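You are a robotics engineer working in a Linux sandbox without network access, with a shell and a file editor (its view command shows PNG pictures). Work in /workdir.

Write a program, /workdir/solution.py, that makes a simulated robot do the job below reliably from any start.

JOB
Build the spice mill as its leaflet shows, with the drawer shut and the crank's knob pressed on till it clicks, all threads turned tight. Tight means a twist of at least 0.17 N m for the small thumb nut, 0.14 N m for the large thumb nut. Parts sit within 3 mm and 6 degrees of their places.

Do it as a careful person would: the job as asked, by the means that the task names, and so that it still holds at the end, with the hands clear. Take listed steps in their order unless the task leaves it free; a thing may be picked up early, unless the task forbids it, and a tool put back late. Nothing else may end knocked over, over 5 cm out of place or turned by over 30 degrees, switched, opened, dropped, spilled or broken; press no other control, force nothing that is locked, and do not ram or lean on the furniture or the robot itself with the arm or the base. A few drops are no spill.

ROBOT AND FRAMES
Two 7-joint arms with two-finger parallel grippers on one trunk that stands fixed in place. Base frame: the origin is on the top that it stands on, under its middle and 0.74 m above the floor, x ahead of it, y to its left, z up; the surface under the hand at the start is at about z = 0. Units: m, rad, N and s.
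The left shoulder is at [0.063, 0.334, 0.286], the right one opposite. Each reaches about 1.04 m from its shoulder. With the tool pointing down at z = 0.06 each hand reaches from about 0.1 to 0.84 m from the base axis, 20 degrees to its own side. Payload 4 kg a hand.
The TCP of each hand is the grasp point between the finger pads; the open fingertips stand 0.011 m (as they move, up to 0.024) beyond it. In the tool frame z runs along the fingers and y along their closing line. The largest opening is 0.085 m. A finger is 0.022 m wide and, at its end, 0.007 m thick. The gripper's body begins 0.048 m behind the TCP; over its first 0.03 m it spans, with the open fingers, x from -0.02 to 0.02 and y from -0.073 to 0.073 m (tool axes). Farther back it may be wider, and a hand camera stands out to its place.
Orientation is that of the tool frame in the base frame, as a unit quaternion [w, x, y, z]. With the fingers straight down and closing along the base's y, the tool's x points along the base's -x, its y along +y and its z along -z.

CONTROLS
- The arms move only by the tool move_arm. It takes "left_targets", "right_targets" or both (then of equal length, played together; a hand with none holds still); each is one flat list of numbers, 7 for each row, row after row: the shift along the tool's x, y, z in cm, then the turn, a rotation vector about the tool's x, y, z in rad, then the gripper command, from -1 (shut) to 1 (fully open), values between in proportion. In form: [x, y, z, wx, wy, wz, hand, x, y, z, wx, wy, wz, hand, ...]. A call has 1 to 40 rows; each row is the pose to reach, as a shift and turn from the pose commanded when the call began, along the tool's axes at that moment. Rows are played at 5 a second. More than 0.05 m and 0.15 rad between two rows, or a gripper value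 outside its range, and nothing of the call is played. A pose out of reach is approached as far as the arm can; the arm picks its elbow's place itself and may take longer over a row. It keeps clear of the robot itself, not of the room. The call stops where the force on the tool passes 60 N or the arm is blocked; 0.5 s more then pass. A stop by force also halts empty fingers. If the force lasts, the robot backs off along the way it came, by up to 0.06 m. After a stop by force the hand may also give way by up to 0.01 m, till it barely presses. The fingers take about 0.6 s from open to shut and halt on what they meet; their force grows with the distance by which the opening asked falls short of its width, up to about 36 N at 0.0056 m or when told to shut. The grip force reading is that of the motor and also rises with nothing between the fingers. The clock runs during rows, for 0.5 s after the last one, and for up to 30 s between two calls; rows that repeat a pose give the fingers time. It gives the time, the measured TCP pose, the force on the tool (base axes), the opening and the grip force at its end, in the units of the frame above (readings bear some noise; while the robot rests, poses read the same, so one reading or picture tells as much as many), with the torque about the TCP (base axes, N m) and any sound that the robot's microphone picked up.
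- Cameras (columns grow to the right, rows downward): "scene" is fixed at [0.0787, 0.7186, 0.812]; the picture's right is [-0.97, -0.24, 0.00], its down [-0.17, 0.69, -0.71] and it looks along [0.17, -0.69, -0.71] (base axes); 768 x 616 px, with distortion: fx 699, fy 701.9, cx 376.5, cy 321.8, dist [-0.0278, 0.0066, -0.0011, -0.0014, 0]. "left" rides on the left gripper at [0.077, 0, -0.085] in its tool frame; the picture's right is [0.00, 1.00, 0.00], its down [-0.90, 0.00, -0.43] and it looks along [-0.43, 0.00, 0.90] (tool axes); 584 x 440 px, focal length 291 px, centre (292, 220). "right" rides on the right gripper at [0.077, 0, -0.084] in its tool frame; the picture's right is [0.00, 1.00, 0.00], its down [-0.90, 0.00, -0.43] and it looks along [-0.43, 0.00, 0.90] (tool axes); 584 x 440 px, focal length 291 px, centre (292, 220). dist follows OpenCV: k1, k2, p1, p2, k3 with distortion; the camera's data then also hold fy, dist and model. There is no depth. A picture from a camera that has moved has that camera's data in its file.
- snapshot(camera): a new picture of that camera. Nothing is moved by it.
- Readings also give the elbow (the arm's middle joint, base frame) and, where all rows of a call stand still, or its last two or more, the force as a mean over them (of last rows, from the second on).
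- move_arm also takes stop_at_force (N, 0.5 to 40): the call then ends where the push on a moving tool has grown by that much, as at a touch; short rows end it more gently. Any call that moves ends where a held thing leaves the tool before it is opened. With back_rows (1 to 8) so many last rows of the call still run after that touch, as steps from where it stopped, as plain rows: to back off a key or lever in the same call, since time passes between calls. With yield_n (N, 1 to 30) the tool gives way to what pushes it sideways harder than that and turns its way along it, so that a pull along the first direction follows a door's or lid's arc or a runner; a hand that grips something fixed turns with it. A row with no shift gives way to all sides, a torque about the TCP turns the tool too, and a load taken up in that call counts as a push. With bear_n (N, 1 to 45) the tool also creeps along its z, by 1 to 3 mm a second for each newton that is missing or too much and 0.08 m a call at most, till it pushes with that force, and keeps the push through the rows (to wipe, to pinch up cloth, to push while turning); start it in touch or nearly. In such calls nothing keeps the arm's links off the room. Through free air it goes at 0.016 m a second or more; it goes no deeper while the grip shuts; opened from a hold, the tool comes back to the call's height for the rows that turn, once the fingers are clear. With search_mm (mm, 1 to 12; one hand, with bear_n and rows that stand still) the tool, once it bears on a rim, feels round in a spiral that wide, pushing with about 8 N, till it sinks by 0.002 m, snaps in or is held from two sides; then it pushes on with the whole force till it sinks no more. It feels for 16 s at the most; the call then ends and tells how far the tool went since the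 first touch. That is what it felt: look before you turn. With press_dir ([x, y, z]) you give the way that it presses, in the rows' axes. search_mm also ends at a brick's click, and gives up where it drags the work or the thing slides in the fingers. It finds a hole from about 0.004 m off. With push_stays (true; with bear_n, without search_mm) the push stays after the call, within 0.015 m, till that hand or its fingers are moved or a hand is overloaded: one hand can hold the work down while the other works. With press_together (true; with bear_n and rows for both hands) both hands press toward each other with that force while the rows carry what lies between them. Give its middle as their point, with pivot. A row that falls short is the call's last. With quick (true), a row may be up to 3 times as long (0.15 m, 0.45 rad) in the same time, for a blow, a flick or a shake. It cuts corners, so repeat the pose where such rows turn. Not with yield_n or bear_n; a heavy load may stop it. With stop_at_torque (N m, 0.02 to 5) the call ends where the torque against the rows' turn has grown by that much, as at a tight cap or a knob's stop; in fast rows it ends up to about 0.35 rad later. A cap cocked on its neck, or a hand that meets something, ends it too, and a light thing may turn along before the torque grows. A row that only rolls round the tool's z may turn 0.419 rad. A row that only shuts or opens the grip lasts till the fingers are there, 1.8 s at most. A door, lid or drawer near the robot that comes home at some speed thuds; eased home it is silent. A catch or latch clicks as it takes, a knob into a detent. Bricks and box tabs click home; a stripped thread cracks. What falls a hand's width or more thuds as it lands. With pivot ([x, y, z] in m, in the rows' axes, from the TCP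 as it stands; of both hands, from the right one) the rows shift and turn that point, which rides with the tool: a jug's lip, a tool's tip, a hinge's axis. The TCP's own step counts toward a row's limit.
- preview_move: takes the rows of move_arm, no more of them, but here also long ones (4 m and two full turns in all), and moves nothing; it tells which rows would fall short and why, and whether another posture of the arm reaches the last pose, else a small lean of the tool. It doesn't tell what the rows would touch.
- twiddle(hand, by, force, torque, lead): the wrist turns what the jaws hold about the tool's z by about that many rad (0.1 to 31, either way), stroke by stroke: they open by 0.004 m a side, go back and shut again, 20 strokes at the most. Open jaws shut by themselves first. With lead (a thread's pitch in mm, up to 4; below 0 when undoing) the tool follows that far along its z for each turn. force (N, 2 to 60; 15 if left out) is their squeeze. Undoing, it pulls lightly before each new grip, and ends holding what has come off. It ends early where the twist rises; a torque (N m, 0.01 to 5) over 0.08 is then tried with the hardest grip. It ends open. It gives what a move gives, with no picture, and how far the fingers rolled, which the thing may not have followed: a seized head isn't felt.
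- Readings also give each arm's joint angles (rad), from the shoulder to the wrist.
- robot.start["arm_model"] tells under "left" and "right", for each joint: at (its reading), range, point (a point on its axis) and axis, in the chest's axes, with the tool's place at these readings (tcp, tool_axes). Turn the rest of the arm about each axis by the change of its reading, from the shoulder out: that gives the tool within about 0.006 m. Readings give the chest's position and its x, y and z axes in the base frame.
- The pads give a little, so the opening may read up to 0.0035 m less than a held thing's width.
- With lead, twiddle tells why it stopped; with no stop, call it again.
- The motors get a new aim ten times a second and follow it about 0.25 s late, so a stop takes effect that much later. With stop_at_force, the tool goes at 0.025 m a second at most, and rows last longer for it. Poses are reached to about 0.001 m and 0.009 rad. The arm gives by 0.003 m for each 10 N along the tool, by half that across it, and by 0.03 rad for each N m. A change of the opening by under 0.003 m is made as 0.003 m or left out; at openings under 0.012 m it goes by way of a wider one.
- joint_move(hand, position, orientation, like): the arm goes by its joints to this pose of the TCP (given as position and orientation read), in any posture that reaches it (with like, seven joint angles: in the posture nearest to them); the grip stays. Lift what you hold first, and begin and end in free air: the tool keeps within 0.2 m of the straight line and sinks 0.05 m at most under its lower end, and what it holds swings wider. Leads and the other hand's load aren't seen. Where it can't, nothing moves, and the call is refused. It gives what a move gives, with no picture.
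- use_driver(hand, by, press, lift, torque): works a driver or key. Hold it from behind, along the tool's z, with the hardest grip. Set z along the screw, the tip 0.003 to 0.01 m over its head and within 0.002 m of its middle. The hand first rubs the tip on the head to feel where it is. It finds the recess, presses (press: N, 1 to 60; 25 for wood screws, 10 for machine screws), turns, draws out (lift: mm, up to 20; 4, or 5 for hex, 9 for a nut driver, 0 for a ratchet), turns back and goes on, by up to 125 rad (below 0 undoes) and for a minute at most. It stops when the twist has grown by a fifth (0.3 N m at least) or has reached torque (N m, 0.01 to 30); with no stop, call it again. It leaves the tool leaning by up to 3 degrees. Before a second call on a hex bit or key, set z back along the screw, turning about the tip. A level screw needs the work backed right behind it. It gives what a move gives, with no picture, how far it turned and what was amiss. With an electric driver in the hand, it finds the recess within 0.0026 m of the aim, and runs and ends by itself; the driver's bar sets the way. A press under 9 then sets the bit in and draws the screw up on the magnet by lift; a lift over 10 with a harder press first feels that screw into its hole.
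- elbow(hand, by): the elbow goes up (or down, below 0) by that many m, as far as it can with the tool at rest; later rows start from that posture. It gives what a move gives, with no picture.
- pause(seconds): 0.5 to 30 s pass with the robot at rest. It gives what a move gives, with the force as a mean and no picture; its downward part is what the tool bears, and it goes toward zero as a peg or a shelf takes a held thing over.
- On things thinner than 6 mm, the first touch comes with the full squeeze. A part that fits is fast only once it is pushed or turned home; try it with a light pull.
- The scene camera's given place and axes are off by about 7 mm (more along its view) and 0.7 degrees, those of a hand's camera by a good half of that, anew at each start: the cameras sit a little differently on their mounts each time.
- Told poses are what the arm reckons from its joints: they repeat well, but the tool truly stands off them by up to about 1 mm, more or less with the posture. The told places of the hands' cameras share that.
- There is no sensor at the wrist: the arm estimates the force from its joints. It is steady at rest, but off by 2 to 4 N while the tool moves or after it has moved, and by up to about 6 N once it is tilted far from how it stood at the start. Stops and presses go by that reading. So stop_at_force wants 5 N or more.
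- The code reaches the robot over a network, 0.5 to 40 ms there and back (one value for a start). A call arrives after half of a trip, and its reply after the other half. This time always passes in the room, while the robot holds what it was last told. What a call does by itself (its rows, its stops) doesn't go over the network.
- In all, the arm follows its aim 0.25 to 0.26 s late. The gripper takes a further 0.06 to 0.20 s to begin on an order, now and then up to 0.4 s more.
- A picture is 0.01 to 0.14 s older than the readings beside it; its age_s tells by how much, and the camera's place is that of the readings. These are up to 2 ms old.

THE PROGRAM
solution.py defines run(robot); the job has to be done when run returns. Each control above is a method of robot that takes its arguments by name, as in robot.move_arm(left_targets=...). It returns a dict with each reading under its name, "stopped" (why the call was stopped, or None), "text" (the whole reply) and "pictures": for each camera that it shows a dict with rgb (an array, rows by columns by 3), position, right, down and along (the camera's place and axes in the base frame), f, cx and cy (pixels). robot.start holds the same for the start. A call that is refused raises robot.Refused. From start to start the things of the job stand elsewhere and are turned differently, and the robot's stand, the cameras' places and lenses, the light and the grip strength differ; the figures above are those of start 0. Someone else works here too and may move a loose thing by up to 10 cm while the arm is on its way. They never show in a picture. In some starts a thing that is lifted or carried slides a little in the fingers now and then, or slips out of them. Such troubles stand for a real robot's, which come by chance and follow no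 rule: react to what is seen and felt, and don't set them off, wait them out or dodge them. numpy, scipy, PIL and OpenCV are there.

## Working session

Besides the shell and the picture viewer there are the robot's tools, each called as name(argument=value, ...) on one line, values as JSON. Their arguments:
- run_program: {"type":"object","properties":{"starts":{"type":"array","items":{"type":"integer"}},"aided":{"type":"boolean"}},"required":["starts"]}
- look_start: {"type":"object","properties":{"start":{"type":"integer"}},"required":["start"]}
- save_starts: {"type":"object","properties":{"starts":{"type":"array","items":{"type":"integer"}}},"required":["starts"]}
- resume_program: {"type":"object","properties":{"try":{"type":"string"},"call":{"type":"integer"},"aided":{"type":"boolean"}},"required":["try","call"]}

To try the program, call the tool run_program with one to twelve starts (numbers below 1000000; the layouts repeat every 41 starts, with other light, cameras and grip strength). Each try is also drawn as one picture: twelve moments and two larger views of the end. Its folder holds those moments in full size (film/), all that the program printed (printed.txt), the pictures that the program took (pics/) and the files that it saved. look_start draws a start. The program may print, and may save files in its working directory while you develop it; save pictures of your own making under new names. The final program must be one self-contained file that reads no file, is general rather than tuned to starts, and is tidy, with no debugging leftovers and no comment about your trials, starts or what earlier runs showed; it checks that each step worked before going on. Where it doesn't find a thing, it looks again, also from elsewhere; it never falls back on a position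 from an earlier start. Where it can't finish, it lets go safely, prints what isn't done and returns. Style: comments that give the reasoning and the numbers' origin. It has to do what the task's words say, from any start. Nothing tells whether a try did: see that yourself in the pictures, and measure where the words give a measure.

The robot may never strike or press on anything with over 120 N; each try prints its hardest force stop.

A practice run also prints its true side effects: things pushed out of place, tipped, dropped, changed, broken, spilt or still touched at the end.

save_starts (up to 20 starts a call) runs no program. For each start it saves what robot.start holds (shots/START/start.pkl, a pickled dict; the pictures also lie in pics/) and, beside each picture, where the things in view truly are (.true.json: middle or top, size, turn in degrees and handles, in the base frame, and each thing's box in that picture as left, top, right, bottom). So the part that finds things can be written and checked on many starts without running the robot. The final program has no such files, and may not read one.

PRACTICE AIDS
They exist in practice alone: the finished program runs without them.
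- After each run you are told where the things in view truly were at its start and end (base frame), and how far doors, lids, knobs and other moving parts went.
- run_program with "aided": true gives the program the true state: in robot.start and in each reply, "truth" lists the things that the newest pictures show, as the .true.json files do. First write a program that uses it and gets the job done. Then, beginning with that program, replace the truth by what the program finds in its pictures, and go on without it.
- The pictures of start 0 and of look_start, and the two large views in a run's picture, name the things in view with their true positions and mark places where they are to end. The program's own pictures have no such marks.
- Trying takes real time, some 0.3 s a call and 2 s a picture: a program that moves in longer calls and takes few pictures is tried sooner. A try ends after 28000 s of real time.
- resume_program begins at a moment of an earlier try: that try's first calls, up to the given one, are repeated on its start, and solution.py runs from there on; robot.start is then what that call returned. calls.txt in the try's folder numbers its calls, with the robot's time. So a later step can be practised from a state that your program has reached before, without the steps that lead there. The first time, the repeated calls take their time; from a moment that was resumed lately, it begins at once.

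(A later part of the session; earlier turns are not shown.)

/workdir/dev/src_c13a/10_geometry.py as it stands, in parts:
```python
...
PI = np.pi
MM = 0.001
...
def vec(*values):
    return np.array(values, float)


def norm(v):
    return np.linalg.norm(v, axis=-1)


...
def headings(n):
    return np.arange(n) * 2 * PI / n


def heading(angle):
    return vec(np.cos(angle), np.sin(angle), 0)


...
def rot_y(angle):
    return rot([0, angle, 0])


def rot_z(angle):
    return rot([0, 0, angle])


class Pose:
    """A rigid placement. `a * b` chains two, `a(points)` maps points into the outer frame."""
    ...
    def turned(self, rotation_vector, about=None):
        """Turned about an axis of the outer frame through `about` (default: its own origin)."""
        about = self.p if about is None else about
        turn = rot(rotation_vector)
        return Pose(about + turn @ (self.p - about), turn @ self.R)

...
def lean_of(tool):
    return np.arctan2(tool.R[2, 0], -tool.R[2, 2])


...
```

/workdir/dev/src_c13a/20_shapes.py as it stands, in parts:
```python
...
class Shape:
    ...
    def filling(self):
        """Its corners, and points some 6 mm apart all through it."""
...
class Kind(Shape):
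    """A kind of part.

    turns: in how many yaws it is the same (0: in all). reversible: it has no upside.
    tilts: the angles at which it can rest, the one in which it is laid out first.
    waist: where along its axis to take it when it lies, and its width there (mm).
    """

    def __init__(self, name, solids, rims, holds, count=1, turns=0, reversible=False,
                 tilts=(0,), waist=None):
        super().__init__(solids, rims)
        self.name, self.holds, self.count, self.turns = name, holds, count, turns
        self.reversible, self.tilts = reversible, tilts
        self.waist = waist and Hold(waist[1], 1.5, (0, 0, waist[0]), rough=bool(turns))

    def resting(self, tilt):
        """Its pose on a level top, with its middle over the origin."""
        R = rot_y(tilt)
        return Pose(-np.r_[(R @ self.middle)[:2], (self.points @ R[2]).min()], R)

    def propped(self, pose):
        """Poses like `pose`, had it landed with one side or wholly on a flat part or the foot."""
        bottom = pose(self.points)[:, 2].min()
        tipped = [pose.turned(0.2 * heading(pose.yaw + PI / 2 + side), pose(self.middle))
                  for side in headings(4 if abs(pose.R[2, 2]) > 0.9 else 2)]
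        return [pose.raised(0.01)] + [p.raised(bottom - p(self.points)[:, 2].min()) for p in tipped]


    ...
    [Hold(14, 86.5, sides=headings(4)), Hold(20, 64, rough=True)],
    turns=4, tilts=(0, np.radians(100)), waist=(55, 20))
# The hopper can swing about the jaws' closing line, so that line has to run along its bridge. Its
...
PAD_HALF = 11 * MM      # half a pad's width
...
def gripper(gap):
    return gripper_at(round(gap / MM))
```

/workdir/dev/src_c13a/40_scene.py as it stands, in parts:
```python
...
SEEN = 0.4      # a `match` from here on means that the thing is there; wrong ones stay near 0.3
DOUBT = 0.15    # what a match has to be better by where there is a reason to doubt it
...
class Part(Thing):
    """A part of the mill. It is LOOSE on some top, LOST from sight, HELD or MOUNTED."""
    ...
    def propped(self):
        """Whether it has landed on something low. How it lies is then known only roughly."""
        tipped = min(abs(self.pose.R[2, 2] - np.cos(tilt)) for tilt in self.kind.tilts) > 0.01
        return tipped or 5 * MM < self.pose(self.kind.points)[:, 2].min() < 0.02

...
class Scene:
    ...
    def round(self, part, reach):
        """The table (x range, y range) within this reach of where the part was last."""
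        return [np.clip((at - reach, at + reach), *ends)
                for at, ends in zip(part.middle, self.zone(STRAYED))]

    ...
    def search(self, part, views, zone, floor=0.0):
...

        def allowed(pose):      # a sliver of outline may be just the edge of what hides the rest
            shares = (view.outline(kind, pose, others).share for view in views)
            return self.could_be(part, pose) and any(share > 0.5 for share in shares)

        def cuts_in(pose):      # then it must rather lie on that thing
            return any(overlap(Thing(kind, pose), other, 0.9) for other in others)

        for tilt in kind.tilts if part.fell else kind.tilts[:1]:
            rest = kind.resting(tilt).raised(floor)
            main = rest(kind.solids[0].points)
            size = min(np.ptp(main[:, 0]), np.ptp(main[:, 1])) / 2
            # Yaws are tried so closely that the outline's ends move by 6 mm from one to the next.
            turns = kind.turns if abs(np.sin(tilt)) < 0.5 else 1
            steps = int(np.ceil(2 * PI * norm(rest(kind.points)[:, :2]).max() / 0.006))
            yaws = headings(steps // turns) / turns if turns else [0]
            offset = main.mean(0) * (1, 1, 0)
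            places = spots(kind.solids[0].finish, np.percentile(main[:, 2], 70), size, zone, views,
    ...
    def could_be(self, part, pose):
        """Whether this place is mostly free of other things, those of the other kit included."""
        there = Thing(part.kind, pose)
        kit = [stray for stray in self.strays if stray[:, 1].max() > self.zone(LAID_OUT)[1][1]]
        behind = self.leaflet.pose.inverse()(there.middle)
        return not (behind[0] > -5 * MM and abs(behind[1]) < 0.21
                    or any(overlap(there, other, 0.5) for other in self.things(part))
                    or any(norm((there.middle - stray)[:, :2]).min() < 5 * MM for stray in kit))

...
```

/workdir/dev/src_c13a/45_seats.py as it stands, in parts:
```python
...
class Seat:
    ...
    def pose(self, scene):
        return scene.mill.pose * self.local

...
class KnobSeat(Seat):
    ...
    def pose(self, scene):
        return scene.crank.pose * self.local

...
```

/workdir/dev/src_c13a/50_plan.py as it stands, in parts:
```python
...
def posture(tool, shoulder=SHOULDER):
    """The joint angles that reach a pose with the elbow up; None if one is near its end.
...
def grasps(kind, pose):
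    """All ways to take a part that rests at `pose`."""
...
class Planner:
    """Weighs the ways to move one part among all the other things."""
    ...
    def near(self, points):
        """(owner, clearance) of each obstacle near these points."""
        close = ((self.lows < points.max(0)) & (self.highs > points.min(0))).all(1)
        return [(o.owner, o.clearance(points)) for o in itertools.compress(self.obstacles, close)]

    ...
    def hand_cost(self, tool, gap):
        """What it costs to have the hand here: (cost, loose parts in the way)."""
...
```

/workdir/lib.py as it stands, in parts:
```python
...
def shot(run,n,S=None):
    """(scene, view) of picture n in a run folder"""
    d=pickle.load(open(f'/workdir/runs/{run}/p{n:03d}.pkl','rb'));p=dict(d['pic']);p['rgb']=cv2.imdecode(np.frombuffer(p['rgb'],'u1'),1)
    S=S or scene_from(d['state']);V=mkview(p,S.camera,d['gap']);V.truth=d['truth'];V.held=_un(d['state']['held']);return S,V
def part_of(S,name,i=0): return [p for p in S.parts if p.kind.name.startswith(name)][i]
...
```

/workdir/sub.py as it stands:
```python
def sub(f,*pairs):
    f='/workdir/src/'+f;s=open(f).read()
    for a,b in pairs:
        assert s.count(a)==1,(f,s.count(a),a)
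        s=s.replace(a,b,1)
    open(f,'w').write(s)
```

```bash
cd /workdir && cat src/50_plan.py
```

```text
# ---------------------------------------------------------------- reach
# The right arm does all the work. Its link lengths are those of robot.start['arm_model'].

SHOULDER = vec(0.06, -0.33, 0.286)
UPPER_ARM, FOREARM, HAND = 0.421, 0.314, 0.31


def posture(tool, shoulder=SHOULDER):
    """The joint angles that reach a pose with the elbow up; None if one is near its end.

    The wrist also has to stay off the shoulder's axis, and may be nearly straight only while it
    isn't twisted: else joints would whirl. Swung past 1.47 rad, the arm would near the mast.
    """
    reach = tool.p - HAND * tool.R[:, 2] - shoulder
    out, span = np.hypot(*reach[:2]), norm(reach)
    swing = np.arctan2(reach[1], reach[0])
    if not (0.252 < span < 0.72 and out > 0.14 and (swing < 1.47 or out < 0.24)):
        return None
    bend = np.arccos((span ** 2 - UPPER_ARM ** 2 - FOREARM ** 2) / (2 * UPPER_ARM * FOREARM))
    lift = np.arctan2(out, reach[2]) - np.arctan2(FOREARM * np.sin(bend),
                                                  UPPER_ARM + FOREARM * np.cos(bend))
    wrist = (rot_z(swing) @ rot_y(lift + bend)).T @ tool.R
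    twist, tip = -np.arctan2(wrist[1, 2], wrist[0, 2]), np.arccos(np.clip(wrist[2, 2], -1, 1))
    roll = np.arctan2(wrist[2, 1], wrist[2, 0])
    if abs(twist) < np.clip(6 * tip, 0.3, 2.2) and 0.03 < tip < 1.95 and abs(roll) < 2.92:
        return vec(swing, lift, 0, bend, twist, tip, roll)
    return None


def reachable(poses):
    """Whether the arm can go through these poses, without a joint leaping from one to the next."""
    joints = [posture(tool) for tool in poses]
    return all(q is not None for q in joints) and (np.abs(np.diff(joints, axis=0)) < 0.6).all()


def glide(a, b, step=0.04, long_way=False):
    """Poses from a to b, a row apart; a level closing line stays level."""
    angles = angles_of(a)
    turn = wrap(angles_of(b) - angles)
    turn[0] -= long_way * np.copysign(2 * PI, turn[0])
    n = int(max(norm(b.p - a.p) / step, norm(turn) / 0.13) - 0.01) + 1
    return [tool_pose(a.p + s * (b.p - a.p), *(angles + s * turn)) for s in np.arange(1, n + 1) / n]


def upright(tool):
    return tool_pose(tool.p, tool.yaw)


def hub(scene, tool, hang=0.0):
    """The nearest pose over the table's open middle, where the hand may turn and cross.

    It is clear of the arms' columns, the leaflet and the counter, and so high that a load which
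    hangs `hang` under the TCP passes 4 cm over the finished mill.
    """
    x = np.clip(tool.p[0], 0.28, 0.45)
    side = np.sqrt(0.56 ** 2 - (x - SHOULDER[0]) ** 2)
    y = np.clip(tool.p[1], max(scene.counter + 0.12, SHOULDER[1] - side), SHOULDER[1] + side)
    # A leaning hand has its wrist farther out, and may have to come nearer to the shoulder.
    hubs = [Pose((x, SHOULDER[1] + share * (y - SHOULDER[1]), max(0.29, 0.25 + hang)), tool.R)
            for share in (1, 0.85, 0.7, 0.5)]
    return next((pose for pose in hubs if reachable([pose])), hubs[0])


def ways_up(scene, tool, hang=0.0):
    """Ways to the hub, best first: straight up as far as the arm's reach allows, then over.

    Each begins at the top of its rise. A step aside there leads round a column.
    """
    top = hub(scene, tool, hang)
    for aside, height in itertools.product((0, -0.05, 0.05), (0.2, 0.14, 0.09, 0.05, 0.02, 0)):
        risen = tool.at_height(min(tool.p[2] + height, top.p[2]))
        via = risen.shifted((0, aside, 0))
        path = [risen] + bool(aside) * glide(risen, via) + glide(via, top)
        if reachable(glide(tool, risen) + path):
            yield path


# ---------------------------------------------------------------- room to move

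NEAR = 12 * MM      # what is farther off than this doesn't count


class Obstacle:
    """A convex body with all that lies under it: a hand clear of that can also come from above."""

    def __init__(self, points, owner=None):
        shadow = np.vstack([points, points * (1, 1, 0) - UP])
        self.solid, self.owner = Solid(shadow), owner
        self.low, self.high = shadow.min(0) - NEAR, shadow.max(0) + NEAR

    def clearance(self, points):
        points = points[points[:, 2] < self.high[2]]
        points = points[((points > self.low) & (points < self.high)).all(1)]
        return self.solid.outside(points).min(initial=NEAR)


def furniture(scene):
    """The robot's own columns and camera mast, the wall, the counter and what stands on it."""
    wall, counter = scene.wall / MM, scene.counter / MM
    return [circle(50, 700, 60, -330), circle(60, 900, 60, 330), circle(55, 110), circle(30, 900),
            box((wall, 2000), (-2000, 2000), [900]), box((-500, 2000), (-2000, counter), [172]),
            box((-500, 2000), (-2000, counter - 60), [420])]


class Grasp:
    """A pose at which the jaws close on a part, and how the part then sits in the hand."""

    def __init__(self, hold, at, floor, yaw, lean, aside, part_pose):
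        # A leaning pad dips one corner. That corner goes to `floor`, and a point up to `aside` mm
        # from the tip's middle toward it goes over `at`, so that a low part is still well covered.
        tool, aside = tool_pose((0, 0, 0), yaw, lean), min(aside, 14 * abs(lean)) * MM
        anchor = tool(vec(-np.sign(lean) * aside, 0, fingertip(hold.width)))
        height = floor + (PAD_HALF - aside) * abs(np.sin(lean))
        self.hold, self.tool = hold, tool.shifted(vec(at[0], at[1], height) - anchor)
        self.held = self.tool.inverse() * part_pose


LEANS = (0, 0.25, -0.25, 0.45, -0.45, 0.65, -0.65, 0.8, -0.8)
MOST_LEAN = 1       # beyond this the hand's body or its camera would meet the table


def levelled(pose, about):
    """A propped part as the jaws will right it, by turning it about this point of its own."""
    axis = pose.R[:, 2]
    return pose.turned(np.cross(axis, UP) * np.sign(axis[2]) * (abs(axis[2]) > 0.9), pose(about))


def grasps(kind, pose):
    """All ways to take a part that rests at `pose`."""
    found = []
    if pose.R[2, 2] > 0.9:
        for hold in kind.holds:
            level = levelled(pose, hold.at + hold.floor * UP)
            found += [Grasp(hold, level(hold.at), level.p[2] + hold.floor, yaw, lean,
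                            11 if hold.floor < 5 * MM else 6, level) for lean in LEANS
                      for yaw in (headings(24) if hold.sides is None else level.yaw + hold.sides)]
        return found
    # A part is turned over about the closing line, so that line has to be its y axis. Of a round
    # part that stands on its head, any level line can count as that.
    pose = levelled(pose, kind.middle)
    lying, bottom = pose.R[2, 2] > -0.9, pose(kind.points)[:, 2].min()
    if lying:
        readings = [pose] + kind.reversible * [pose * Pose(kind.height * UP, rot_y(PI))]
    else:
        readings = [pose.turned(yaw * UP) for yaw in headings(12)]
    for reading in readings:
        at = reading(kind.waist.at)
        floor = max(bottom + kind.waist.floor, at[2] - PAD_HALF)
        found += [Grasp(kind.waist, at, floor, yaw, lean, 11 if lying else 6, reading)
                  for yaw in reading.yaw + headings(2) for lean in LEANS + (0.92, -0.92)]
    return found


def tight_grasps(kind, pose, square_to):
    """Rough ways to take a part that is hemmed in: with little play, or off the pads' middle.

    A lying part is taken at any angle: the jaws turn it straight as they close. If it is too long
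    for them, they take just its top centimetre, which is the rim of the upper burr's disc.
    """
    pose = levelled(pose, kind.middle)
    points, axis, found = pose(kind.points), pose.R[:, 2], []
    bottom, top, at = points[:, 2].min(), points[:, 2].max(), pose(kind.middle)
    crest = points[points[:, 2] > top - 0.012]
    for yaw, offset in itertools.product(square_to + headings(36), spread(8 * MM, 4 * MM)):
        width, crest_width = (np.ptp(p @ heading(yaw + PI / 2)) for p in (points, crest))
        if abs(axis[2]) > 0.9:
            holds = [(hold.width, pose(hold.at), hold.floor)
                     for hold in kind.holds if hold.sides is None]
        elif width < 0.07:
            holds = [(width, at, max(1.5 * MM, at[2] - bottom - under))
                     for under in (PAD_HALF, 4 * MM)]
        elif crest_width < 0.025:
            holds = [(crest_width, crest.mean(0), top - 0.012 - bottom)]
        else:
            continue
        askew = abs(axis @ heading(yaw) * axis @ heading(yaw + PI / 2))
        for width, middle, floor in holds:
            hold = Hold(width / MM, 0, spare=3, cost=2 * askew + 0.5 * bool(offset), rough=True)
            place = middle + offset * heading(yaw)
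            found += [Grasp(hold, place, bottom + floor, yaw, lean, 0, pose) for lean in LEANS]
    return found


class Move:
    """A plan to take a part by `grasp` to the pose `goal`, on a seat or on the table."""

    def __init__(self, part, grasp, goal, seat, cost, blockers):
        self.part, self.grasp, self.goal, self.seat = part, grasp, goal, seat
        self.cost, self.blockers = cost, blockers
        self.way_in = self.way_over = None

    @property
    def tool(self):
        return self.goal * self.grasp.held.inverse()

    @property
    def hover(self):
        """Where the hand waits over the goal, and from where it goes straight down."""
        return self.tool.raised(self.seat.hover() if self.seat else 0.03)

    @property
    def room(self):
        """Points all over the hand and its load, at both ends of the move."""
        hand, load = gripper(self.grasp.hold.opening).points, self.part.kind.filling
        return np.vstack([self.grasp.tool(hand), self.tool(hand), self.goal(load)])


class Planner:
    """Weighs the ways to move one part among all the other things."""

    BLOCKED = 10    # the cost of a loose part that would have to be put aside first

    def __init__(self, scene, part=None):
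        self.scene, self.part, self.known, self.ways = scene, part, {}, {}
        self.obstacles = [Obstacle(body, thing)
                          for thing in scene.things(part) for body in thing.bodies]
        self.obstacles += [Obstacle(body) for body in furniture(scene)]
        self.obstacles += [Obstacle(stray, 'stray') for stray in scene.strays]
        self.lows, self.highs = np.stack([(o.low, o.high) for o in self.obstacles], axis=1)
        self.mill = [scene.mill] + [p for p in scene.parts if p.state == Part.MOUNTED]
        self.loose = scene.loose(part)

    def near(self, points):
        """(owner, clearance) of each obstacle near these points."""
        close = ((self.lows < points.max(0)) & (self.highs > points.min(0))).all(1)
        return [(o.owner, o.clearance(points)) for o in itertools.compress(self.obstacles, close)]

    def judge(self, spares):
        """(cost, loose parts in the way) from (owner, room to spare) pairs."""
        blockers = {owner for owner, spare in spares if spare < 0 and owner in self.loose}
        if any(spare < 0 and owner not in blockers and owner != 'stray' for owner, spare in spares):
            return np.inf, set()
        tightness = max((np.clip(1 - spare / (8 * MM), 0, 2) for _, spare in spares), default=0)
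        return tightness + self.BLOCKED * len(blockers), blockers

    def hand_cost(self, tool, gap):
        """What it costs to have the hand here: (cost, loose parts in the way)."""
        key = (gap, *(tool.p / MM).round(), *tool.R.round(2).flat)
            self.known[key] = np.inf, set()
            joints, hand = posture(tool), gripper(gap)
            body = tool(hand.body)
            if joints is not None and body[:, 2].min() > 8 * MM:
                # The fingers have to work close to the mill, whose place is known best.
                spares = [(owner, room - 2 * MM * (owner not in self.mill))
                          for owner, room in self.near(tool(hand.fingers))]
                spares += [(owner, room - 3 * MM) for owner, room in self.near(body)]
                cost, blockers = self.judge(spares)
                strain = 2 * max(abs(joints[6]) - 2.6, 0) + 2 * max(0.5 - joints[5], 0)
                # With the camera on the low side, it sees things at a grazing angle.
                lean = 0.5 * tilt_of(tool) + 0.3 * max(-lean_of(tool), 0)
                self.known[key] = cost + strain + lean, blockers

    def load_cost(self, pose):
        """What it costs to have the part here, leaving out the mill on which it is to go."""
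        near = self.near(pose(self.part.kind.filling))
        return self.judge([(owner, room - 2 * MM) for owner, room in near
                           if owner not in self.mill])

    def clear(self, path, points):
        """Whether points that ride with the tool pass everything by 6 mm, once it has set off."""
        tools = (tool for a, b in zip(path, path[1:]) for tool in glide(a, b, 0.015))
        return all(room > 6 * MM or owner == 'stray'
                   for tool in tools for owner, room in self.near(tool(points)))

    def way_up(self, tool, points, hang=0.0):
        """The best of the `ways_up` on which these points are clear, or None."""
        paths = ways_up(self.scene, tool, hang)
        return next((path for path in paths if self.clear(path, points)), None)

    def way_in(self, tool, gap):
        """The poses from an upright hand at the hub down to over `tool`, or None."""
        path = self.way_up(tool.raised(0.02), gripper(gap).points)
        turn = path and glide(path[-1], upright(path[-1]))
        return (path + turn)[::-1] if path and reachable(turn) else None

    def route(self, move):
        """Fill in the move's paths; says whether there are any."""
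        grasp, load = move.grasp, move.grasp.held(self.part.kind.filling)
        points = np.vstack([gripper(grasp.hold.width).points, load])
        hang = max(-(load @ tool.R[2]).min() for tool in (grasp.tool, move.tool))
        if grasp not in self.ways:
            self.ways[grasp] = self.way_in(grasp.tool, grasp.hold.opening)
        move.way_in = self.ways[grasp]
        if not (move.way_in and reachable(glide(move.tool, move.hover))):
            return False
        out = self.way_up(grasp.tool.raised(0.02), points, hang)
        back = out and self.way_up(move.hover, points, hang)
        for long_way in (False, True) if back else ():
            across = glide(out[-1], back[-1], long_way=long_way)
            if reachable(across) and self.clear(out[-1:] + across, points):
                move.way_over = out + across + back[-2::-1]
                return True
        return False

    def moves(self, choice, goals, seat=None):
        """The moves by a grasp in `choice` to one of the (pose, cost) `goals`, best first."""
        part, found = self.part, []
        stages = seat.stages if seat else lambda goal: [goal]
        loads = [self.load_cost(stages(goal)[0]) for goal, _ in goals]
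        for grasp in choice:
            hold, tool_at = grasp.hold, grasp.held.inverse()
            first = self.hand_cost(grasp.tool, hold.opening)
            if first[0] == np.inf:
                continue
            # A grasp that went wrong is the last to be tried again.
            shunned = 3 * sum(grasp.tool.angle_to(tool) < 0.5 for tool in part.failed)
            for (goal, extra), load in zip(goals, loads):
                tool = goal * tool_at
                if abs(tool.R[2, 1]) > 0.02 or abs(lean_of(tool)) > MOST_LEAN:
                    continue
                if not seat:        # a part that was stood up may have to drop the last bit
                    drop = max(0.0, 1.4 * MM - tool(gripper(hold.width).fingers)[:, 2].min())
                    goal = goal.raised(drop)
                    extra += drop / (8 * MM) if drop < 15 * MM else np.inf
                elif not seat.allows(grasp, tool):
                    continue
                ends = [self.hand_cost(at * tool_at, hold.opening) for at in stages(goal)]
                costs, blockers = zip(first, load, *ends)
                turn = abs(wrap(tool.yaw - grasp.tool.yaw))
                cost = sum(costs[:2]) + max(costs[2:]) + extra + hold.cost + shunned + 0.1 * turn
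                if cost < np.inf:
                    found.append(Move(part, grasp, goal, seat, cost, set().union(*blockers)))
        return sorted(found, key=lambda move: move.cost)

    def best(self, pose, goals, seat=None):
        """The best move for which there is a route, of the part at `pose` to one of the goals."""
        moves = self.moves(grasps(self.part.kind, pose), goals, seat)
        return next(filter(self.route, moves[:300]), None)

    def to_seat(self, seat, pose=None):
        goals = [(goal, 0) for goal in seat.goals(self.scene)]
        return self.best(pose or self.part.pose, goals, seat)

    def free_places(self, shun):
        """The roomiest places on the table within easy reach, away from the points `shun`."""
        scene = self.scene
        places = level_shifts(0.36, 0.02) + scene.mill.pose.p
        out = norm((places - SHOULDER)[:, :2])
        places = places[(np.abs(places[:, 0] - 0.36) < 0.16) & (out > 0.3) & (out < 0.6)
                        & (places[:, 1] > scene.counter + 0.1)]
        room = np.min([o.solid.outside(places) for o in self.obstacles], axis=0)
        room = np.minimum(room, norm((places[:, None] - np.array(shun))[..., :2]).min(1) - 0.06)
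        found = []
        while len(found) < 3:
            found.append(places[room.argmax()])
            room[norm(places - found[-1]) < 0.08] = -1
        return found

    def to_table(self, shun, seat=None, needed=()):
        """The best move to a free place.

        It is to be one from where the part can go on `seat`, or one that leaves the room free
        which is `needed` (as sets of points) for other moves.
        """
        kind, pose, goals = self.part.kind, self.part.pose, []
        for (rank, place), tilt, yaw in itertools.product(
                enumerate(self.free_places(shun)), kind.tilts, pose.yaw + headings(12)):
            goal = Pose(place, rot_z(yaw)) * kind.resting(tilt)
            there = Obstacle(goal(kind.points))
            in_the_way = any(there.clearance(room) < 6 * MM for room in needed)
            goals.append((goal, 0.2 * rank + 2 * abs(tilt - kind.tilts[0]) + 5 * in_the_way))
        troubles = self.weigh_ahead(self.moves(grasps(kind, pose), goals), seat, goals)
        if all(move.blockers for move in troubles):
            choice = sorted(tight_grasps(kind, pose, self.scene.mill.pose.yaw),
                            key=lambda g: self.hand_cost(g.tool, g.hold.opening)[0] + g.hold.cost)
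            troubles.update(self.weigh_ahead(self.moves(choice[:60], goals), seat, goals))
        return min(troubles, key=troubles.get, default=None)

    def weigh_ahead(self, moves, seat, goals):
        """For the best of these moves to each goal, how much else has to be moved for the seat.

        That is 1 for each part in the way of this move or the next, and a half more if the next
        can only stand the part up.
        """
        kind, troubles = self.part.kind, {}
        standing = [(goal, cost) for goal, cost in goals if goal.R[2, 2] > 0.9]
        for move in moves:
            goal = move.goal
            stands = goal.R[2, 2] > 0.9
            axis = 0 if kind.turns and stands else 2        # only this axis tells two poses apart
            known = any(norm(goal(kind.middle) - old.goal(kind.middle)) < 0.04
                        and goal.R[:, axis] @ old.goal.R[:, axis] > 0.8 for old in troubles)
            if known or not self.route(move):
                continue
            onward = [self.to_seat(seat, goal) if seat else move]
            if not stands and (not onward[0] or onward[0].blockers - move.blockers):
                onward.append(self.best(goal, standing))
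            counts = [len(move.blockers | then.blockers) + i / 2
                      for i, then in enumerate(onward) if then]
            troubles[move] = min(counts, default=len(move.blockers) + 9 - goal.R[2, 2])
            if troubles[move] == len(move.blockers):
                break
        return troubles
```

```bash
cd /workdir && sed -n 150,351p src/30_vision.py
```

```text
    def soft_grain(self):
        return cv2.GaussianBlur(self.grain, (0, 0), 1.5)

    @cached_property
    def colours(self):
        """For each finish, where the picture could show it; and where it shows bare table."""
        a, b, level = np.moveaxis(tint(self.smooth) - self.camera.table, -1, 0)
        hue, saturation = np.degrees(np.arctan2(b, a)), np.hypot(a, b)
        maps = {name: (np.abs(hue - middle) < tolerance) & (saturation > least)
                for name, (middle, tolerance, least) in HUES.items()}
        maps['steel'] = saturation < 0.2
        maps['black'] = (saturation < 0.2) & (level < -0.2)
        maps['paper'] = (saturation < 0.3) & (level > 0)
        # Bare table is grey and smooth over a large area; a steel face is grey and smooth too, but
        # its edge cuts it off from the rest.
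        plain = (saturation < 0.2) & (level > -1.1) & (norm(self.soft_grain) < 0.3)
        plain = cv2.morphologyEx(plain.astype('u1'), cv2.MORPH_OPEN, disc(2))
        _, labels, sizes, _ = cv2.connectedComponentsWithStats(plain, connectivity=4)
        maps['table'] = (plain > 0) & (sizes[labels, cv2.CC_STAT_AREA] > 2500)
        return {name: where.astype('f4') for name, where in maps.items()}

    def agreement(self, outline, pixels, mask, grain):
        """How well an outline, drawn at `pixels` (any number of times), fits edges and colours.

        Gives the fit, from 0 to 1, and the share of the outline that lies in `mask`.
        """
        nx, ny = outline.normals.T
        shown = look_up(mask, pixels).astype('f4')
        cosine, sine = np.moveaxis(look_up(grain, pixels), -1, 0)
        aligned = (shown * cosine) @ (nx * nx - ny * ny) + (shown * sine) @ (2 * nx * ny)
        inside = pixels - (2.5 * outline.normals).astype('f4')
        coloured = sum((shown * look_up(self.colours[name], inside)) @ (outline.finishes == name)
                       for name in set(outline.finishes) - {''})
        edge = aligned / (shown.sum(-1) + 1)
        colour = (coloured + 1) / (shown @ (outline.finishes != '') + 2)
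        return np.maximum(edge, 0) * np.minimum(0.3 + colour, 1), shown.mean(-1)

    def edge_offsets(self, outline, reach):
        """Along each normal, how far off the best edge within `reach` px is, and how strong."""
        steps = spread(reach + 1, 0.5)
        across = outline.pixels[:, None] + outline.normals[:, None] * steps[:, None]
        profile = look_up(self.smooth, across)
        slope, steps = norm(profile[:, 2:] - profile[:, :-2]), steps[2:-2]
        before, here, after = slope[:, :-2], slope[:, 1:-1], slope[:, 2:]
        merit = here * (here >= before) * (here >= after) * np.exp(-0.5 * (steps / reach) ** 2)
        best = np.arange(len(merit)), merit.argmax(1)
        a, b, c = before[best], here[best], after[best]
        between = np.clip(0.25 * (a - c) / np.minimum(a - 2 * b + c, -1e-6), -0.5, 0.5)
        return steps[best[1]] + between, merit[best]


def in_line(eye, middle, radius, other):
    """Whether `other` can overlap a ball, as seen from the eye."""
    a, b = middle - eye, other.middle - eye
    return norm(a / norm(a) - b / norm(b)) < 1.1 * (radius / norm(a) + other.shape.radius / norm(b))


class Thing:
    """A shape somewhere in the base frame."""

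    def __init__(self, shape, pose):
        self.shape, self.pose = shape, pose

    @property
    def middle(self):
        return self.pose(self.shape.middle)

    @property
    def bodies(self):
        return [self.pose(solid.points) for solid in self.shape.solids]


def adjust(sights, doubt, reaches):
    """Move models onto the edges in pictures (Gauss-Newton, with outliers weighted down).

    A sight is (view, shape, screens, used, place); place(x) gives the camera's pose and the
    shape's, and depends on the numbers x[used]. `doubt` is how far each number may be from zero.
    `reaches` are the search widths, in px, of the rounds.
    """
    x = np.zeros(len(doubt))
    for reach in reaches:
        stiffness, pull = np.diag(1 / doubt ** 2), -x / doubt ** 2
        for view, shape, screens, used, place in sights:
            eye, pose = place(x)
            outline = view.outline(shape, pose, screens, eye, outer=reach > 3 or shape is MILL)
            if len(outline.points) < 8:
                continue
            offsets, strength = view.edge_offsets(outline, reach)
            slopes = []
            for k in used:
                eye, pose = place(x + 1e-5 * (np.arange(len(x)) == k))
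                moved = view.pixels((eye.inverse() * pose)(outline.points)) - outline.pixels
                slopes.append((moved * outline.normals).sum(1) / 1e-5)
            # A slope of 12 grey levels a pixel counts as a full edge, good to 0.7 px.
            weight = (np.minimum(strength / 12, 1) / 0.7) ** 2
            weight = weight / (1 + (offsets / (0.3 * reach)) ** 2)
            slopes = np.array(slopes)
            stiffness[np.ix_(used, used)] += (slopes * weight) @ slopes.T
            pull[used] += (slopes * weight) @ offsets
        x = x + np.linalg.solve(stiffness, pull)
    return x


def freedoms(shifts=(), turns=()):
    """Ways in which a fit may move a thing; the length of each is how far it is expected to."""
    return np.array([np.r_[way, 0, 0, 0] for way in shifts]
                    + [np.r_[0, 0, 0, way] for way in turns])


ON_TABLE = freedoms([(5 * MM, 0, 0), (0, 5 * MM, 0)], [(0, 0, 0.15)])


def fit(shape, pose, views, screens, free=ON_TABLE, reaches=(4, 3, 2, 1.5)):
    """The pose near `pose` at which the shape lies best on the edges in these pictures."""
    middle = pose(shape.middle)

    def placer(view):
        return lambda x: (view.eye, pose.nudged(x @ free, middle))

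    sights = [(view, shape, screens, range(len(free)), placer(view))
              for view in views if view.faces(middle, shape.radius)]
    return pose.nudged(adjust(sights, np.ones(len(free)), reaches) @ free, middle)


def match(shape, pose, views, screens):
    """How well the pictures show the shape at `pose` (0 to 1), and how often it is in view."""
    total, shown = 0.0, 0.0
    for view in views:
        if view.faces(pose(shape.middle), shape.radius):
            outline = view.outline(shape, pose, screens)
            if len(outline.points) >= 8:
                quality, _ = view.agreement(outline, outline.pixels, view.open, view.grain)
                total, shown = total + quality * outline.share, shown + outline.share
    return total / (shown + 0.05), shown


def scan(shape, pose, shifts, views, masks):
    """A quick, soft `match` of the shape at many small shifts from `pose`."""
    total, shown = np.zeros(len(shifts)), np.zeros(len(shifts))
    for view, mask in zip(views, masks):
        if view.faces(pose(shape.middle), shape.radius + norm(shifts).max()):
            edges = view.edges(shape, pose, most=100)
            seen = ((view.eye.inverse() * pose)(edges.points).T.astype('f4')[:, None]
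                    + (shifts @ view.eye.R).T.astype('f4')[:, :, None])
            pixels = np.dstack([seen[k] / np.maximum(seen[2], 0.01) * view.f + float(view.centre[k])
                                for k in (0, 1)])
            quality, share = view.agreement(edges, pixels, mask, view.soft_grain)
            total, shown = total + quality * share, shown + share
    return total / (shown + 0.4)


def level_shifts(reach, step):
    return np.array([(x, y, 0) for x in spread(reach, step) for y in spread(reach, step)])


SPOT = 20 * MM      # each of the `spots` stands for the places this far round it


def spots(finish, height, size, zone, views, masks, most):
    """Places in `zone` (x range, y range) that show a patch of this finish, at this height."""
    step = 4 * MM
    cells = lattice(zone, step, height)
    total, shown = np.zeros(cells.shape[:2]), np.zeros(cells.shape[:2])
    for view, mask in zip(views, masks):
        pixels = view.project(cells)
        if finish not in HUES:      # the blurred, shaded seam round any known thing is grey too
            mask = cv2.erode(mask, disc(5))
        total += look_up(view.colours[finish] * (1 - view.colours['table']) * mask, pixels)
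        shown += look_up(mask, pixels)
    # What stands out from its surroundings counts: a wide area of the same colour is no part.
    near, far = (cv2.GaussianBlur(total / (shown + 0.2), (0, 0), width / step)
                 for width in (0.6 * size, size + 12 * MM))
    evidence, found = near - far, []
    while len(found) < most and evidence.max() > 0.05:
        found.append(cells[np.unravel_index(evidence.argmax(), evidence.shape)])
        evidence[np.abs(cells - found[-1]).max(-1) < SPOT] = 0
    return [spot * (1, 1, 0) for spot in found]


def worth(found):
    return found[0]


def best_fits(shape, starts, shifts, views, masks, screens, most=5, reaches=(5, 3, 2, 1.5),
              allowed=lambda pose: True):
    """Scan round each group of poses, fit the best few closely: (quality, pose), best first."""
    leads = []
    for group in starts:
        scores = np.array([scan(shape, pose, shifts, views, masks) for pose in group])
        for _ in range(min(2, len(group))):     # a part may pass for itself turned end for end
            i, j = np.unravel_index(scores.argmax(), scores.shape)
            leads.append((scores[i, j], group[i].shifted(shifts[j])))
            scores[[group[i].angle_to(pose) < 1.2 for pose in group]] = -1
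    fits = []
    for score, pose in sorted(leads, key=worth, reverse=True)[:6 * most]:
        known = any(norm(pose.p - old.p) < 5 * MM and pose.angle_to(old) < 0.3 for _, old in fits)
        if len(fits) < most and score > 0.04 and not known:
            pose = fit(shape, pose, views, screens, reaches=reaches)
            if allowed(pose):
                quality, shown = match(shape, pose, views, screens)
                fits.append((quality * min(1, shown / 0.6), pose))
    return sorted(fits, key=worth, reverse=True)
```

```bash
cd /workdir && export OMP_NUM_THREADS=1 OPENBLAS_NUM_THREADS=1 && cat > e.py <<'E'
from sub import sub
sub('20_shapes.py',
('''    tilts: the angles at which it can rest, the one in which it is laid out first.
''','''    tilts: the angles at which it can rest, the one in which it is laid out first.
    slants: the angles to try for when it has toppled and leans on something.
'''),
('''                 tilts=(0,), waist=None):''','''                 tilts=(0,), slants=(), waist=None):'''),
('''        self.reversible, self.tilts = reversible, tilts
''','''        self.reversible, self.tilts, self.slants = reversible, tilts, tuple(slants)
'''),
('''        tipped = [pose.turned(0.2 * heading(pose.yaw + PI / 2 + side), pose(self.middle))
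                  for side in headings(4 if abs(pose.R[2, 2]) > 0.9 else 2)]
''','''        tipped = [pose.turned(angle * heading(pose.yaw + PI / 2 + side), pose(self.middle))
                  for side in headings(4 if abs(pose.R[2, 2]) > 0.9 else 2) for angle in (0.1, 0.2)]
'''),
('''    turns=4, tilts=(0, np.radians(100)), waist=(55, 20))''',
'''    turns=4, tilts=(0, np.radians(100)), slants=np.arange(0.6, 1.5, 0.2), waist=(55, 20))'''))
sub('40_scene.py',
('''        """Whether it has landed on something low. How it lies is then known only roughly."""
        tipped = min(abs(self.pose.R[2, 2] - np.cos(tilt)) for tilt in self.kind.tilts) > 0.01
''','''        """Whether it lies or leans on something. How it lies is then known only roughly."""
        slant = np.arctan2(norm(self.pose.R[2, :2]), self.pose.R[2, 2])
        tipped = min(abs(slant - tilt) for tilt in self.kind.tilts) > 0.04
'''),
('''        for tilt in kind.tilts if part.fell else kind.tilts[:1]:
''','''        for tilt in kind.tilts + kind.slants * (not floor) if part.fell else kind.tilts[:1]:
            if tilt in kind.slants and any(quality > SEEN + DOUBT for quality, _ in fits):
                break
'''),
('''        return not (behind[0] > -5 * MM and abs(behind[1]) < 0.21''','''        return not (behind[0] > 0.3 * behind[2] - 6 * MM and abs(behind[1]) < 0.21'''))
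E
python e.py; grep -n "def yaw" -A6 src/10_geometry.py; (python t67.py 034_start66,0,3 > a.txt &  python t67.py 034_start66,0,2 034_start57,2,2 034_start57,3,2 > b.txt; wait); cat a.txt b.txt
```

```text
111:    def yaw(self):
112-        """Heading of the frame, read from its y axis: that stays level under a lean."""
113-        return np.arctan2(-self.R[0, 1], self.R[1, 1])
114-
115-
116-def tool_pose(p, yaw, lean=0.0, cant=0.0):
117-    """Fingers down, the camera looking toward `yaw`.
034_start66 upper burr 0.44 [ 0.586 -0.194  0.043] 0.18 [-0.891  0.     0.454] [[0.586, -0.194, 0.043]] 69
   upper burr aside 5.5 hold 45.2 [ 580. -195.   63.] -2.97 0.25 up -0.2
   upper burr aside 2.4 hold 20.0 [248.  54.  29.] -2.96 -0.8 up 1.0
   upper burr seat 0.1 hold 14.0 [395. 112. 111.] -0.34 0.0 up 1.0
034_start66 upper burr 0.47 [ 0.584 -0.193  0.046] 0.22 [-0.841  0.     0.54 ] [[0.586, -0.194, 0.043]] 42
   upper burr aside 6.2 hold 20.0 [ 585. -193.   64.] -2.92 0.25 up -0.2
   upper burr aside 2.4 hold 20.0 [248.  55.  29.] -2.92 -0.8 up 1.0
   upper burr seat 0.1 hold 14.0 [395. 112. 111.] -0.3 0.0 up 1.0
034_start57 upper burr 0.61 [ 0.469 -0.423  0.016] -1.56 [-0.985  0.    -0.174] [[0.469, -0.423, 0.016]] 10
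   upper burr aside 4.8 hold 20.0 [ 469. -427.   29.] -1.56 0.0 up -0.2
   upper burr aside 2.5 hold 20.0 [ 483. -395.   29.] 0.53 -0.8 up 1.0
   upper burr seat 0.1 hold 14.0 [ 495. -388.  111.] -2.08 0.0 up 1.0
  knocked knob 0 [ 17. -12.   0.]
034_start57 upper burr 0.6 [ 0.59  -0.475  0.016] -0.36 [-0.985  0.    -0.174] [[0.59, -0.475, 0.016]] 10
   upper burr aside 5.9 hold 20.0 [ 591. -476.   31.] 2.78 0.25 up -0.2
   upper burr aside 2.5 hold 20.0 [ 499. -375.   29.] 1.21 0.8 up 1.0
   upper burr seat 0.1 hold 14.0 [ 495. -388.  111.] 2.26 0.0 up 1.0
```

```bash
cd /workdir && export OMP_NUM_THREADS=1 OPENBLAS_NUM_THREADS=1 && cat > e.py <<'E'
from sub import sub
sub('50_plan.py',
('''    crest = points[points[:, 2] > top - 0.012]
''','''    crest = points[points[:, 2] > top - 0.012]
    trunk = pose(kind.filling[np.abs(kind.filling - kind.middle)[:, 2] < 0.02])     # the pads' reach
'''),
('''        width, crest_width = (np.ptp(p @ heading(yaw + PI / 2)) for p in (points, crest))
''','''        across = heading(yaw + PI / 2)
'''),
('''        elif width < 0.07:
            holds = [(width, at, max(1.5 * MM, at[2] - bottom - under))
                     for under in (PAD_HALF, 4 * MM)]
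        elif crest_width < 0.025:
            holds = [(crest_width, crest.mean(0), top - 0.012 - bottom)]
''','''        elif np.ptp(points @ across) < 0.07:
            holds = [(np.ptp(trunk @ across), at, max(1.5 * MM, at[2] - bottom - under))
                     for under in (PAD_HALF, 4 * MM)]
        elif np.ptp(crest @ across) < 0.025:
            holds = [(np.ptp(crest @ across), crest.mean(0), top - 0.012 - bottom)]
'''),
('''axis @ heading(yaw) * axis @ heading(yaw + PI / 2))''','''axis @ heading(yaw) * axis @ across)'''))
E
python e.py; cat > t68.py <<'E'
# leaning upper burr: dry plans against leaflet / mill
exec(open('lib.py').read())
S,V=shot('034_start66',122);p=part_of(S,'upper');k=p.kind
R=rot_z(.18)@rot_y(np.arccos(.454));p.pose=Pose(vec(.586,-.194,.043)-R@k.middle,R);p.state=Part.LOOSE
print(S.leaflet.pose.p,S.leaflet.pose.yaw)
P=Planner(S,p)
for g in grasps(k,p.pose):
    t=g.tool;h=gripper(g.hold.opening)
    print(np.round(t.p*1e3),round(t.yaw,2),round(lean_of(t),2),posture(t),P.hand_cost(t,g.hold.opening)[0],[(getattr(getattr(o,'kind',0),'name',o is S.leaflet),round(r*1e3,1)) for o,r in P.near(t(h.points)) if r<.006])
E
python t68.py
```

```text
[ 0.585 -0.104  0.   ] -0.002650403692794773
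[ 590. -193.   58.] 0.18 0.0 None inf [(True, np.float64(-1.2))]
[ 592. -193.   60.] 0.18 0.25 None inf [(True, np.float64(-10.7)), (False, np.float64(3.5))]
[ 587. -194.   60.] 0.18 -0.25 None inf [(True, np.float64(-0.9))]
[ 594. -192.   61.] 0.18 0.45 None inf [(True, np.float64(-30.5)), (False, np.float64(-60.8))]
[ 585. -194.   61.] 0.18 -0.45 None inf [(True, np.float64(-0.1))]
[ 597. -192.   60.] 0.18 0.65 None inf [(True, np.float64(-45.7)), (False, np.float64(-117.4))]
[ 582. -195.   60.] 0.18 -0.65 None inf [(True, np.float64(1.5))]
[ 599. -192.   59.] 0.18 0.8 None inf [(True, np.float64(-47.4)), (False, np.float64(-153.7))]
[ 580. -195.   59.] 0.18 -0.8 None inf [(False, np.float64(3.6)), (False, np.float64(-1.2)), (True, np.float64(3.4))]
[ 602. -191.   57.] 0.18 0.92 None inf [(True, np.float64(-48.9)), (False, np.float64(-179.1))]
[ 577. -196.   57.] 0.18 -0.92 None inf [(False, np.float64(3.6)), (False, np.float64(-1.2)), (True, np.float64(6.0))]
[ 590. -193.   58.] -2.96 0.0 [ 0.253  0.822  0.     1.457 -0.     0.862 -0.073] inf [(True, np.float64(-18.2))]
[ 587. -194.   60.] -2.96 0.25 [ 0.265  0.705  0.     1.767  0.051  0.421 -0.129] inf [(True, np.float64(-0.9))]
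[ 592. -193.   60.] -2.96 -0.25 [ 0.243  0.994  0.     1.093 -0.016  1.304 -0.057] inf [(True, np.float64(-38.6)), (False, np.float64(3.5))]
[ 585. -194.   61.] -2.96 0.45 None inf [(True, np.float64(-0.1))]
[ 594. -192.   61.] -2.96 -0.45 [ 0.238  1.186  0.     0.724 -0.025  1.681 -0.055] inf [(True, np.float64(-39.6)), (False, np.float64(-60.8))]
[ 582. -195.   60.] -2.96 0.65 None inf [(True, np.float64(1.5))]
[ 597. -192.   60.] -2.96 -0.65 None inf [(True, np.float64(-34.6)), (False, np.float64(-117.4))]
[ 580. -195.   59.] -2.96 0.8 None inf [(True, np.float64(3.4))]
[ 599. -192.   59.] -2.96 -0.8 None inf [(True, np.float64(-41.7)), (False, np.float64(-153.7))]
[ 577. -196.   57.] -2.96 0.92 None inf [(True, np.float64(6.0))]
[ 602. -191.   57.] -2.96 -0.92 None inf [(True, np.float64(-45.9)), (False, np.float64(-179.1))]
```

```bash
cd /workdir && cat t61.py; sed -n 1,30p t22.py; cat t47.py
```

```text
# closed-loop dry planner with parts that rolled against something: t61.py seed n [kind]
exec(open('t52.py').read().split("if __name__")[0])
_case=case
def case(seed,only=None):
    f,S,seat,p=_case(seed,only);rng=np.random.default_rng(seed+7);P=Planner(S,p);kind=p.kind
    obs=[o for o in P.obstacles if o.owner!='stray']
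    for attempt in range(20):
        pose=p.pose.turned(rng.uniform(0,7)*UP*(attempt>0),p.middle)
        if not all(o.clearance(pose(kind.filling))>0.0005 for o in obs): continue
        d=heading(pose.yaw+PI/2*rng.choice([-1,1]))
        for n in range(300):
            nxt=pose.shifted(d*.001)
            hit=[o for o in obs if o.clearance(nxt(kind.filling))<0.0003]
            if hit: break
            pose=nxt
        if hit and pose.p[0]>.03 and (hit[0].owner not in P.loose or rng.random()<.3):
            if rng.random()<.6:     # settle flat against it
                for n in range(60):
                    for dy in (0.03,-0.03,0.06,-0.06):
                        nxt=pose.turned(dy*UP,pose(kind.middle)).shifted(d*.0003)
                        if all(o.clearance(nxt(kind.filling))>0.0003 for o in obs): pose=nxt;break
            p.pose=pose;o=hit[0].owner;p.against='room' if o is None else 'mill' if o is S.mill else 'leaflet' if o is S.leaflet else o.kind.name
            return f[:-9]+' '+p.against+f[-9:],S,seat,p
    return f,S,seat,p
if __name__=='__main__':
    a,n=int(sys.argv[1]),int(sys.argv[2])
    print(sum(go(s,*sys.argv[3:]) for s in range(a,a+n)),'bad of',n)
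exec(open('lib.py').read())
M=pickle.load(open('v/mills.pkl','rb'));M[38]=(vec(.395,-.55,0),0)
LF={**pickle.load(open('v/leaf0.pkl','rb')),**pickle.load(open('v/leaf20.pkl','rb'))}
def scene_of(k,rng):
    S=Scene();p,yaw=M[k];S.mill=Thing(MILL,Pose(p,rot_z(yaw)));S.counter=p[1]-0.382
    (q,L),kn=LF[k];S.leaflet=Thing(LEAFLET,L);S.parts=[Part(t.shape,t.pose) for t in truth(k)]
    if kn and kn[0]>.35: S.parts.append(Part(KNOB,kn[1]))
    for kind in KINDS:
        while sum(p.kind is kind for p in S.parts)<kind.count:
            P=Part(kind,Pose((rng.uniform(.08,.55),p[1]+rng.uniform(-.33,.35),0),rot_z(rng.uniform(0,7)))*kind.resting(kind.tilts[0]))
            if all(o.clearance(P.pose(kind.points))>0.0119 for o in Planner(S).obstacles) and min(norm(q.middle-P.middle)-q.kind.radius for q in S.parts)>.035: S.parts.append(P);P.made=1
    S.crank=part_of(S,"crank");return S
def dry(S,k):
    J=Job.__new__(Job);J.scene=S;out=[];t0=time.time();tm=0
    for seat in SEATS:
        for n in range(8):
            t=time.time()
            try: m=J.next_move(seat)
            except (Trouble,Mishap) as e:
                ps=[p for p in S.parts if p.kind is seat.kind and p.state!=Part.MOUNTED];p=ps[0]
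                out.append(f'!!{seat.kind.name}{"*" if hasattr(p,"made") else ""} {np.round(p.middle[:2],3)}');p.pose=seat.pose(S);p.state=Part.MOUNTED;break
            tm=max(tm,time.time()-t)
            m.part.pose=m.goal
            if m.seat:
                m.part.pose=seat.pose(S);m.part.state=Part.MOUNTED
                if m.cost>3.2 or V: out.append(f'{seat.kind.name[:7]}(c{m.cost:.1f} l{lean_of(m.grasp.tool):.2f} y{m.tool.yaw:.1f}'+(f' h{m.grasp.hold.width*1e3:.0f})' if seat.kind is DRAWER else ')'))
                break
            m.part.pose=m.goal.raised(-m.goal(m.part.kind.points)[:,2].min())
            out.append(f'>{m.part.kind.name[:9]}')
        else: out.append('!!LOOP')
import glob,re,pickle,numpy as np,sys
NM={'drawer':'mill drawer','burr ring':'green burr ring','washer':'red fibre washer','lid':'hopper lid','collar':'steel collar','knob':'crank knob'}
nm=0;ns=0
for d in sorted(sum([glob.glob(f'runs/{r}_start*') for r in sys.argv[1:]],[])):
    try: L=open(d+'/log.txt').read().split('\n')
    except: continue
    nm+=sum(l.startswith('MOVE') for l in L)
    for i,l in enumerate(L):
        if l.startswith('MISHAP Slip'):
            ns+=1
            mv=next(x for x in L[i::-1] if x.startswith('MOVE'));name=re.match(r'MOVE (.*?) (seat|ASIDE)',mv)[1]
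            fr=np.array(eval(re.search(r'from (\[.*?\])',mv)[1]));to=np.array(eval(re.search(r'to (\[.*?\])',mv)[1]))
            at=np.array(eval(re.search(r'(\[[-\d., ]*\]) yaw',L[i-1])[1]));row=re.search(r'row (\d+)',l);n=re.search(r' n(\d+)',L[i-1])
            pic=next((int(x.split()[0]) for x in L[i:] if x.endswith('PIC')),None);res=''
            prev=next((int(x.split()[0]) for x in L[i::-1] if x.endswith('PIC')),None)
            def tr(k):
                t=pickle.load(open(f'{d}/p{k:03d}.pkl','rb'))['truth'] or []
                t=t if isinstance(t,list) else t['things']
                return [x for x in t if x['name']==NM.get(name,name)]
            if pic:
                c=tr(pic)
                res=' '.join(f"{np.round(np.array(x['centre'])*1e3).astype(int).tolist()} d={np.linalg.norm(np.array(x['centre'][:2])*1e3-at[:2]):.0f}" for x in c)
            print(d[5:],name,'row',row and row[1],'/',n and n[1],'z',int(at[2]),'from pick',int(np.linalg.norm((at-fr)[:2])),'to goal',int(np.linalg.norm((at-to)[:2])),'thud' in L[i-1],'->',res)
print(ns,'slips in',nm,'moves')
```

```bash
cd /workdir && export OMP_NUM_THREADS=1 OPENBLAS_NUM_THREADS=1 && cat t52.py; python t47.py 031 032 033 034 | cut -c1-170 | grep -E "upper|slips"
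```

```text
# closed-loop dry planner with fallen parts: t52.py seed n [kind]
exec(open('lib.py').read())
import re
C=[]
for f in sorted(glob.glob('runs/029_*/log.txt')+glob.glob('runs/030*/log.txt')):
    for l in open(f):
        m=re.match(r'==== (\d+) place .* call (\d+)',l)
        if m: C.append((f[:-7]+f'c{int(m[2]):03d}.pkl',int(m[1])))
def case(seed,only=None):
    rng=np.random.default_rng(seed)
    while True:
        f,i=C[rng.integers(len(C))];seat=SEATS[i];kind=seat.kind
        if len(kind.tilts)>1 and (not only or kind.name.startswith(only)): break
    S=scene_from(pickle.load(open(f,'rb')))
    ps=[p for p in S.parts if p.kind is kind and p.state!=Part.MOUNTED]
    for q in ps[1:]: q.state=Part.LOST
    p=ps[0];home=p.middle if p.pose else vec(.3,0,0);p.state=Part.LOST;P=Planner(S)
    for n in range(500):
        at=(home+rng.normal(0,.05+n*.001,3))*(1,1,0)
        pose=Pose(at,rot_z(rng.uniform(0,7)))*kind.resting(kind.tilts[rng.integers(kind is not KNOB,len(kind.tilts))])
        if at[0]>.03 and all(o.clearance(pose(kind.filling))>0.002 for o in P.obstacles): break
    p.pose,p.state=pose,Part.LOOSE
    return f,S,seat,p
def go(seed,only=None):
    f,S,seat,p=case(seed,only);J=Job.__new__(Job);J.scene=S;out=[];t=time.time()
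    head=f'{seed} {f[5:-9]} {p.kind.name} {np.round(p.middle[:2],2)} up {p.pose.R[2,2]:.0f}:'
    for n in range(8):
        try: m=J.next_move(seat)
        except (Trouble,Mishap) as e: out.append('!!'+str(e));break
        if m.seat: out.append(f'seat {m.cost:.1f}');break
        m.part.pose=m.goal.raised(-m.goal(m.part.kind.points)[:,2].min())
        out.append(f'{"" if m.part is p else m.part.kind.name}>{m.goal.R[2,2]:.0f}')
    else: out.append('!!LOOP')
    bad='!!' in out[-1]
    if bad or len(out)>4 or only: print(head,' '.join(out),f'{time.time()-t:.0f}s',flush=True)
    return bad
if __name__=='__main__':
    a,n=int(sys.argv[1]),int(sys.argv[2])
    print(sum(go(s,*sys.argv[3:]) for s in range(a,a+n)),'bad of',n)
031_start38 upper burr row 5 / 6 z 79 from pick 340 to goal 0 False -> [516, -586, 16] d=182
032_start49 upper burr row 3 / 13 z 230 from pick 0 to goal 164 False -> [570, -124, 16] d=92
033_start58 upper burr row 4 / 16 z 230 from pick 0 to goal 153 False -> [501, -372, 16] d=116
034_start57 upper burr row 6 / 15 z 339 from pick 7 to goal 146 True -> [469, -423, 16] d=93
034_start57 upper burr row 25 / 25 z 292 from pick 28 to goal 0 True -> [590, -475, 16] d=134
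034_start66 upper burr row 4 / 13 z 250 from pick 0 to goal 154 False -> [586, -194, 43] d=68
44 slips in 997 moves
```

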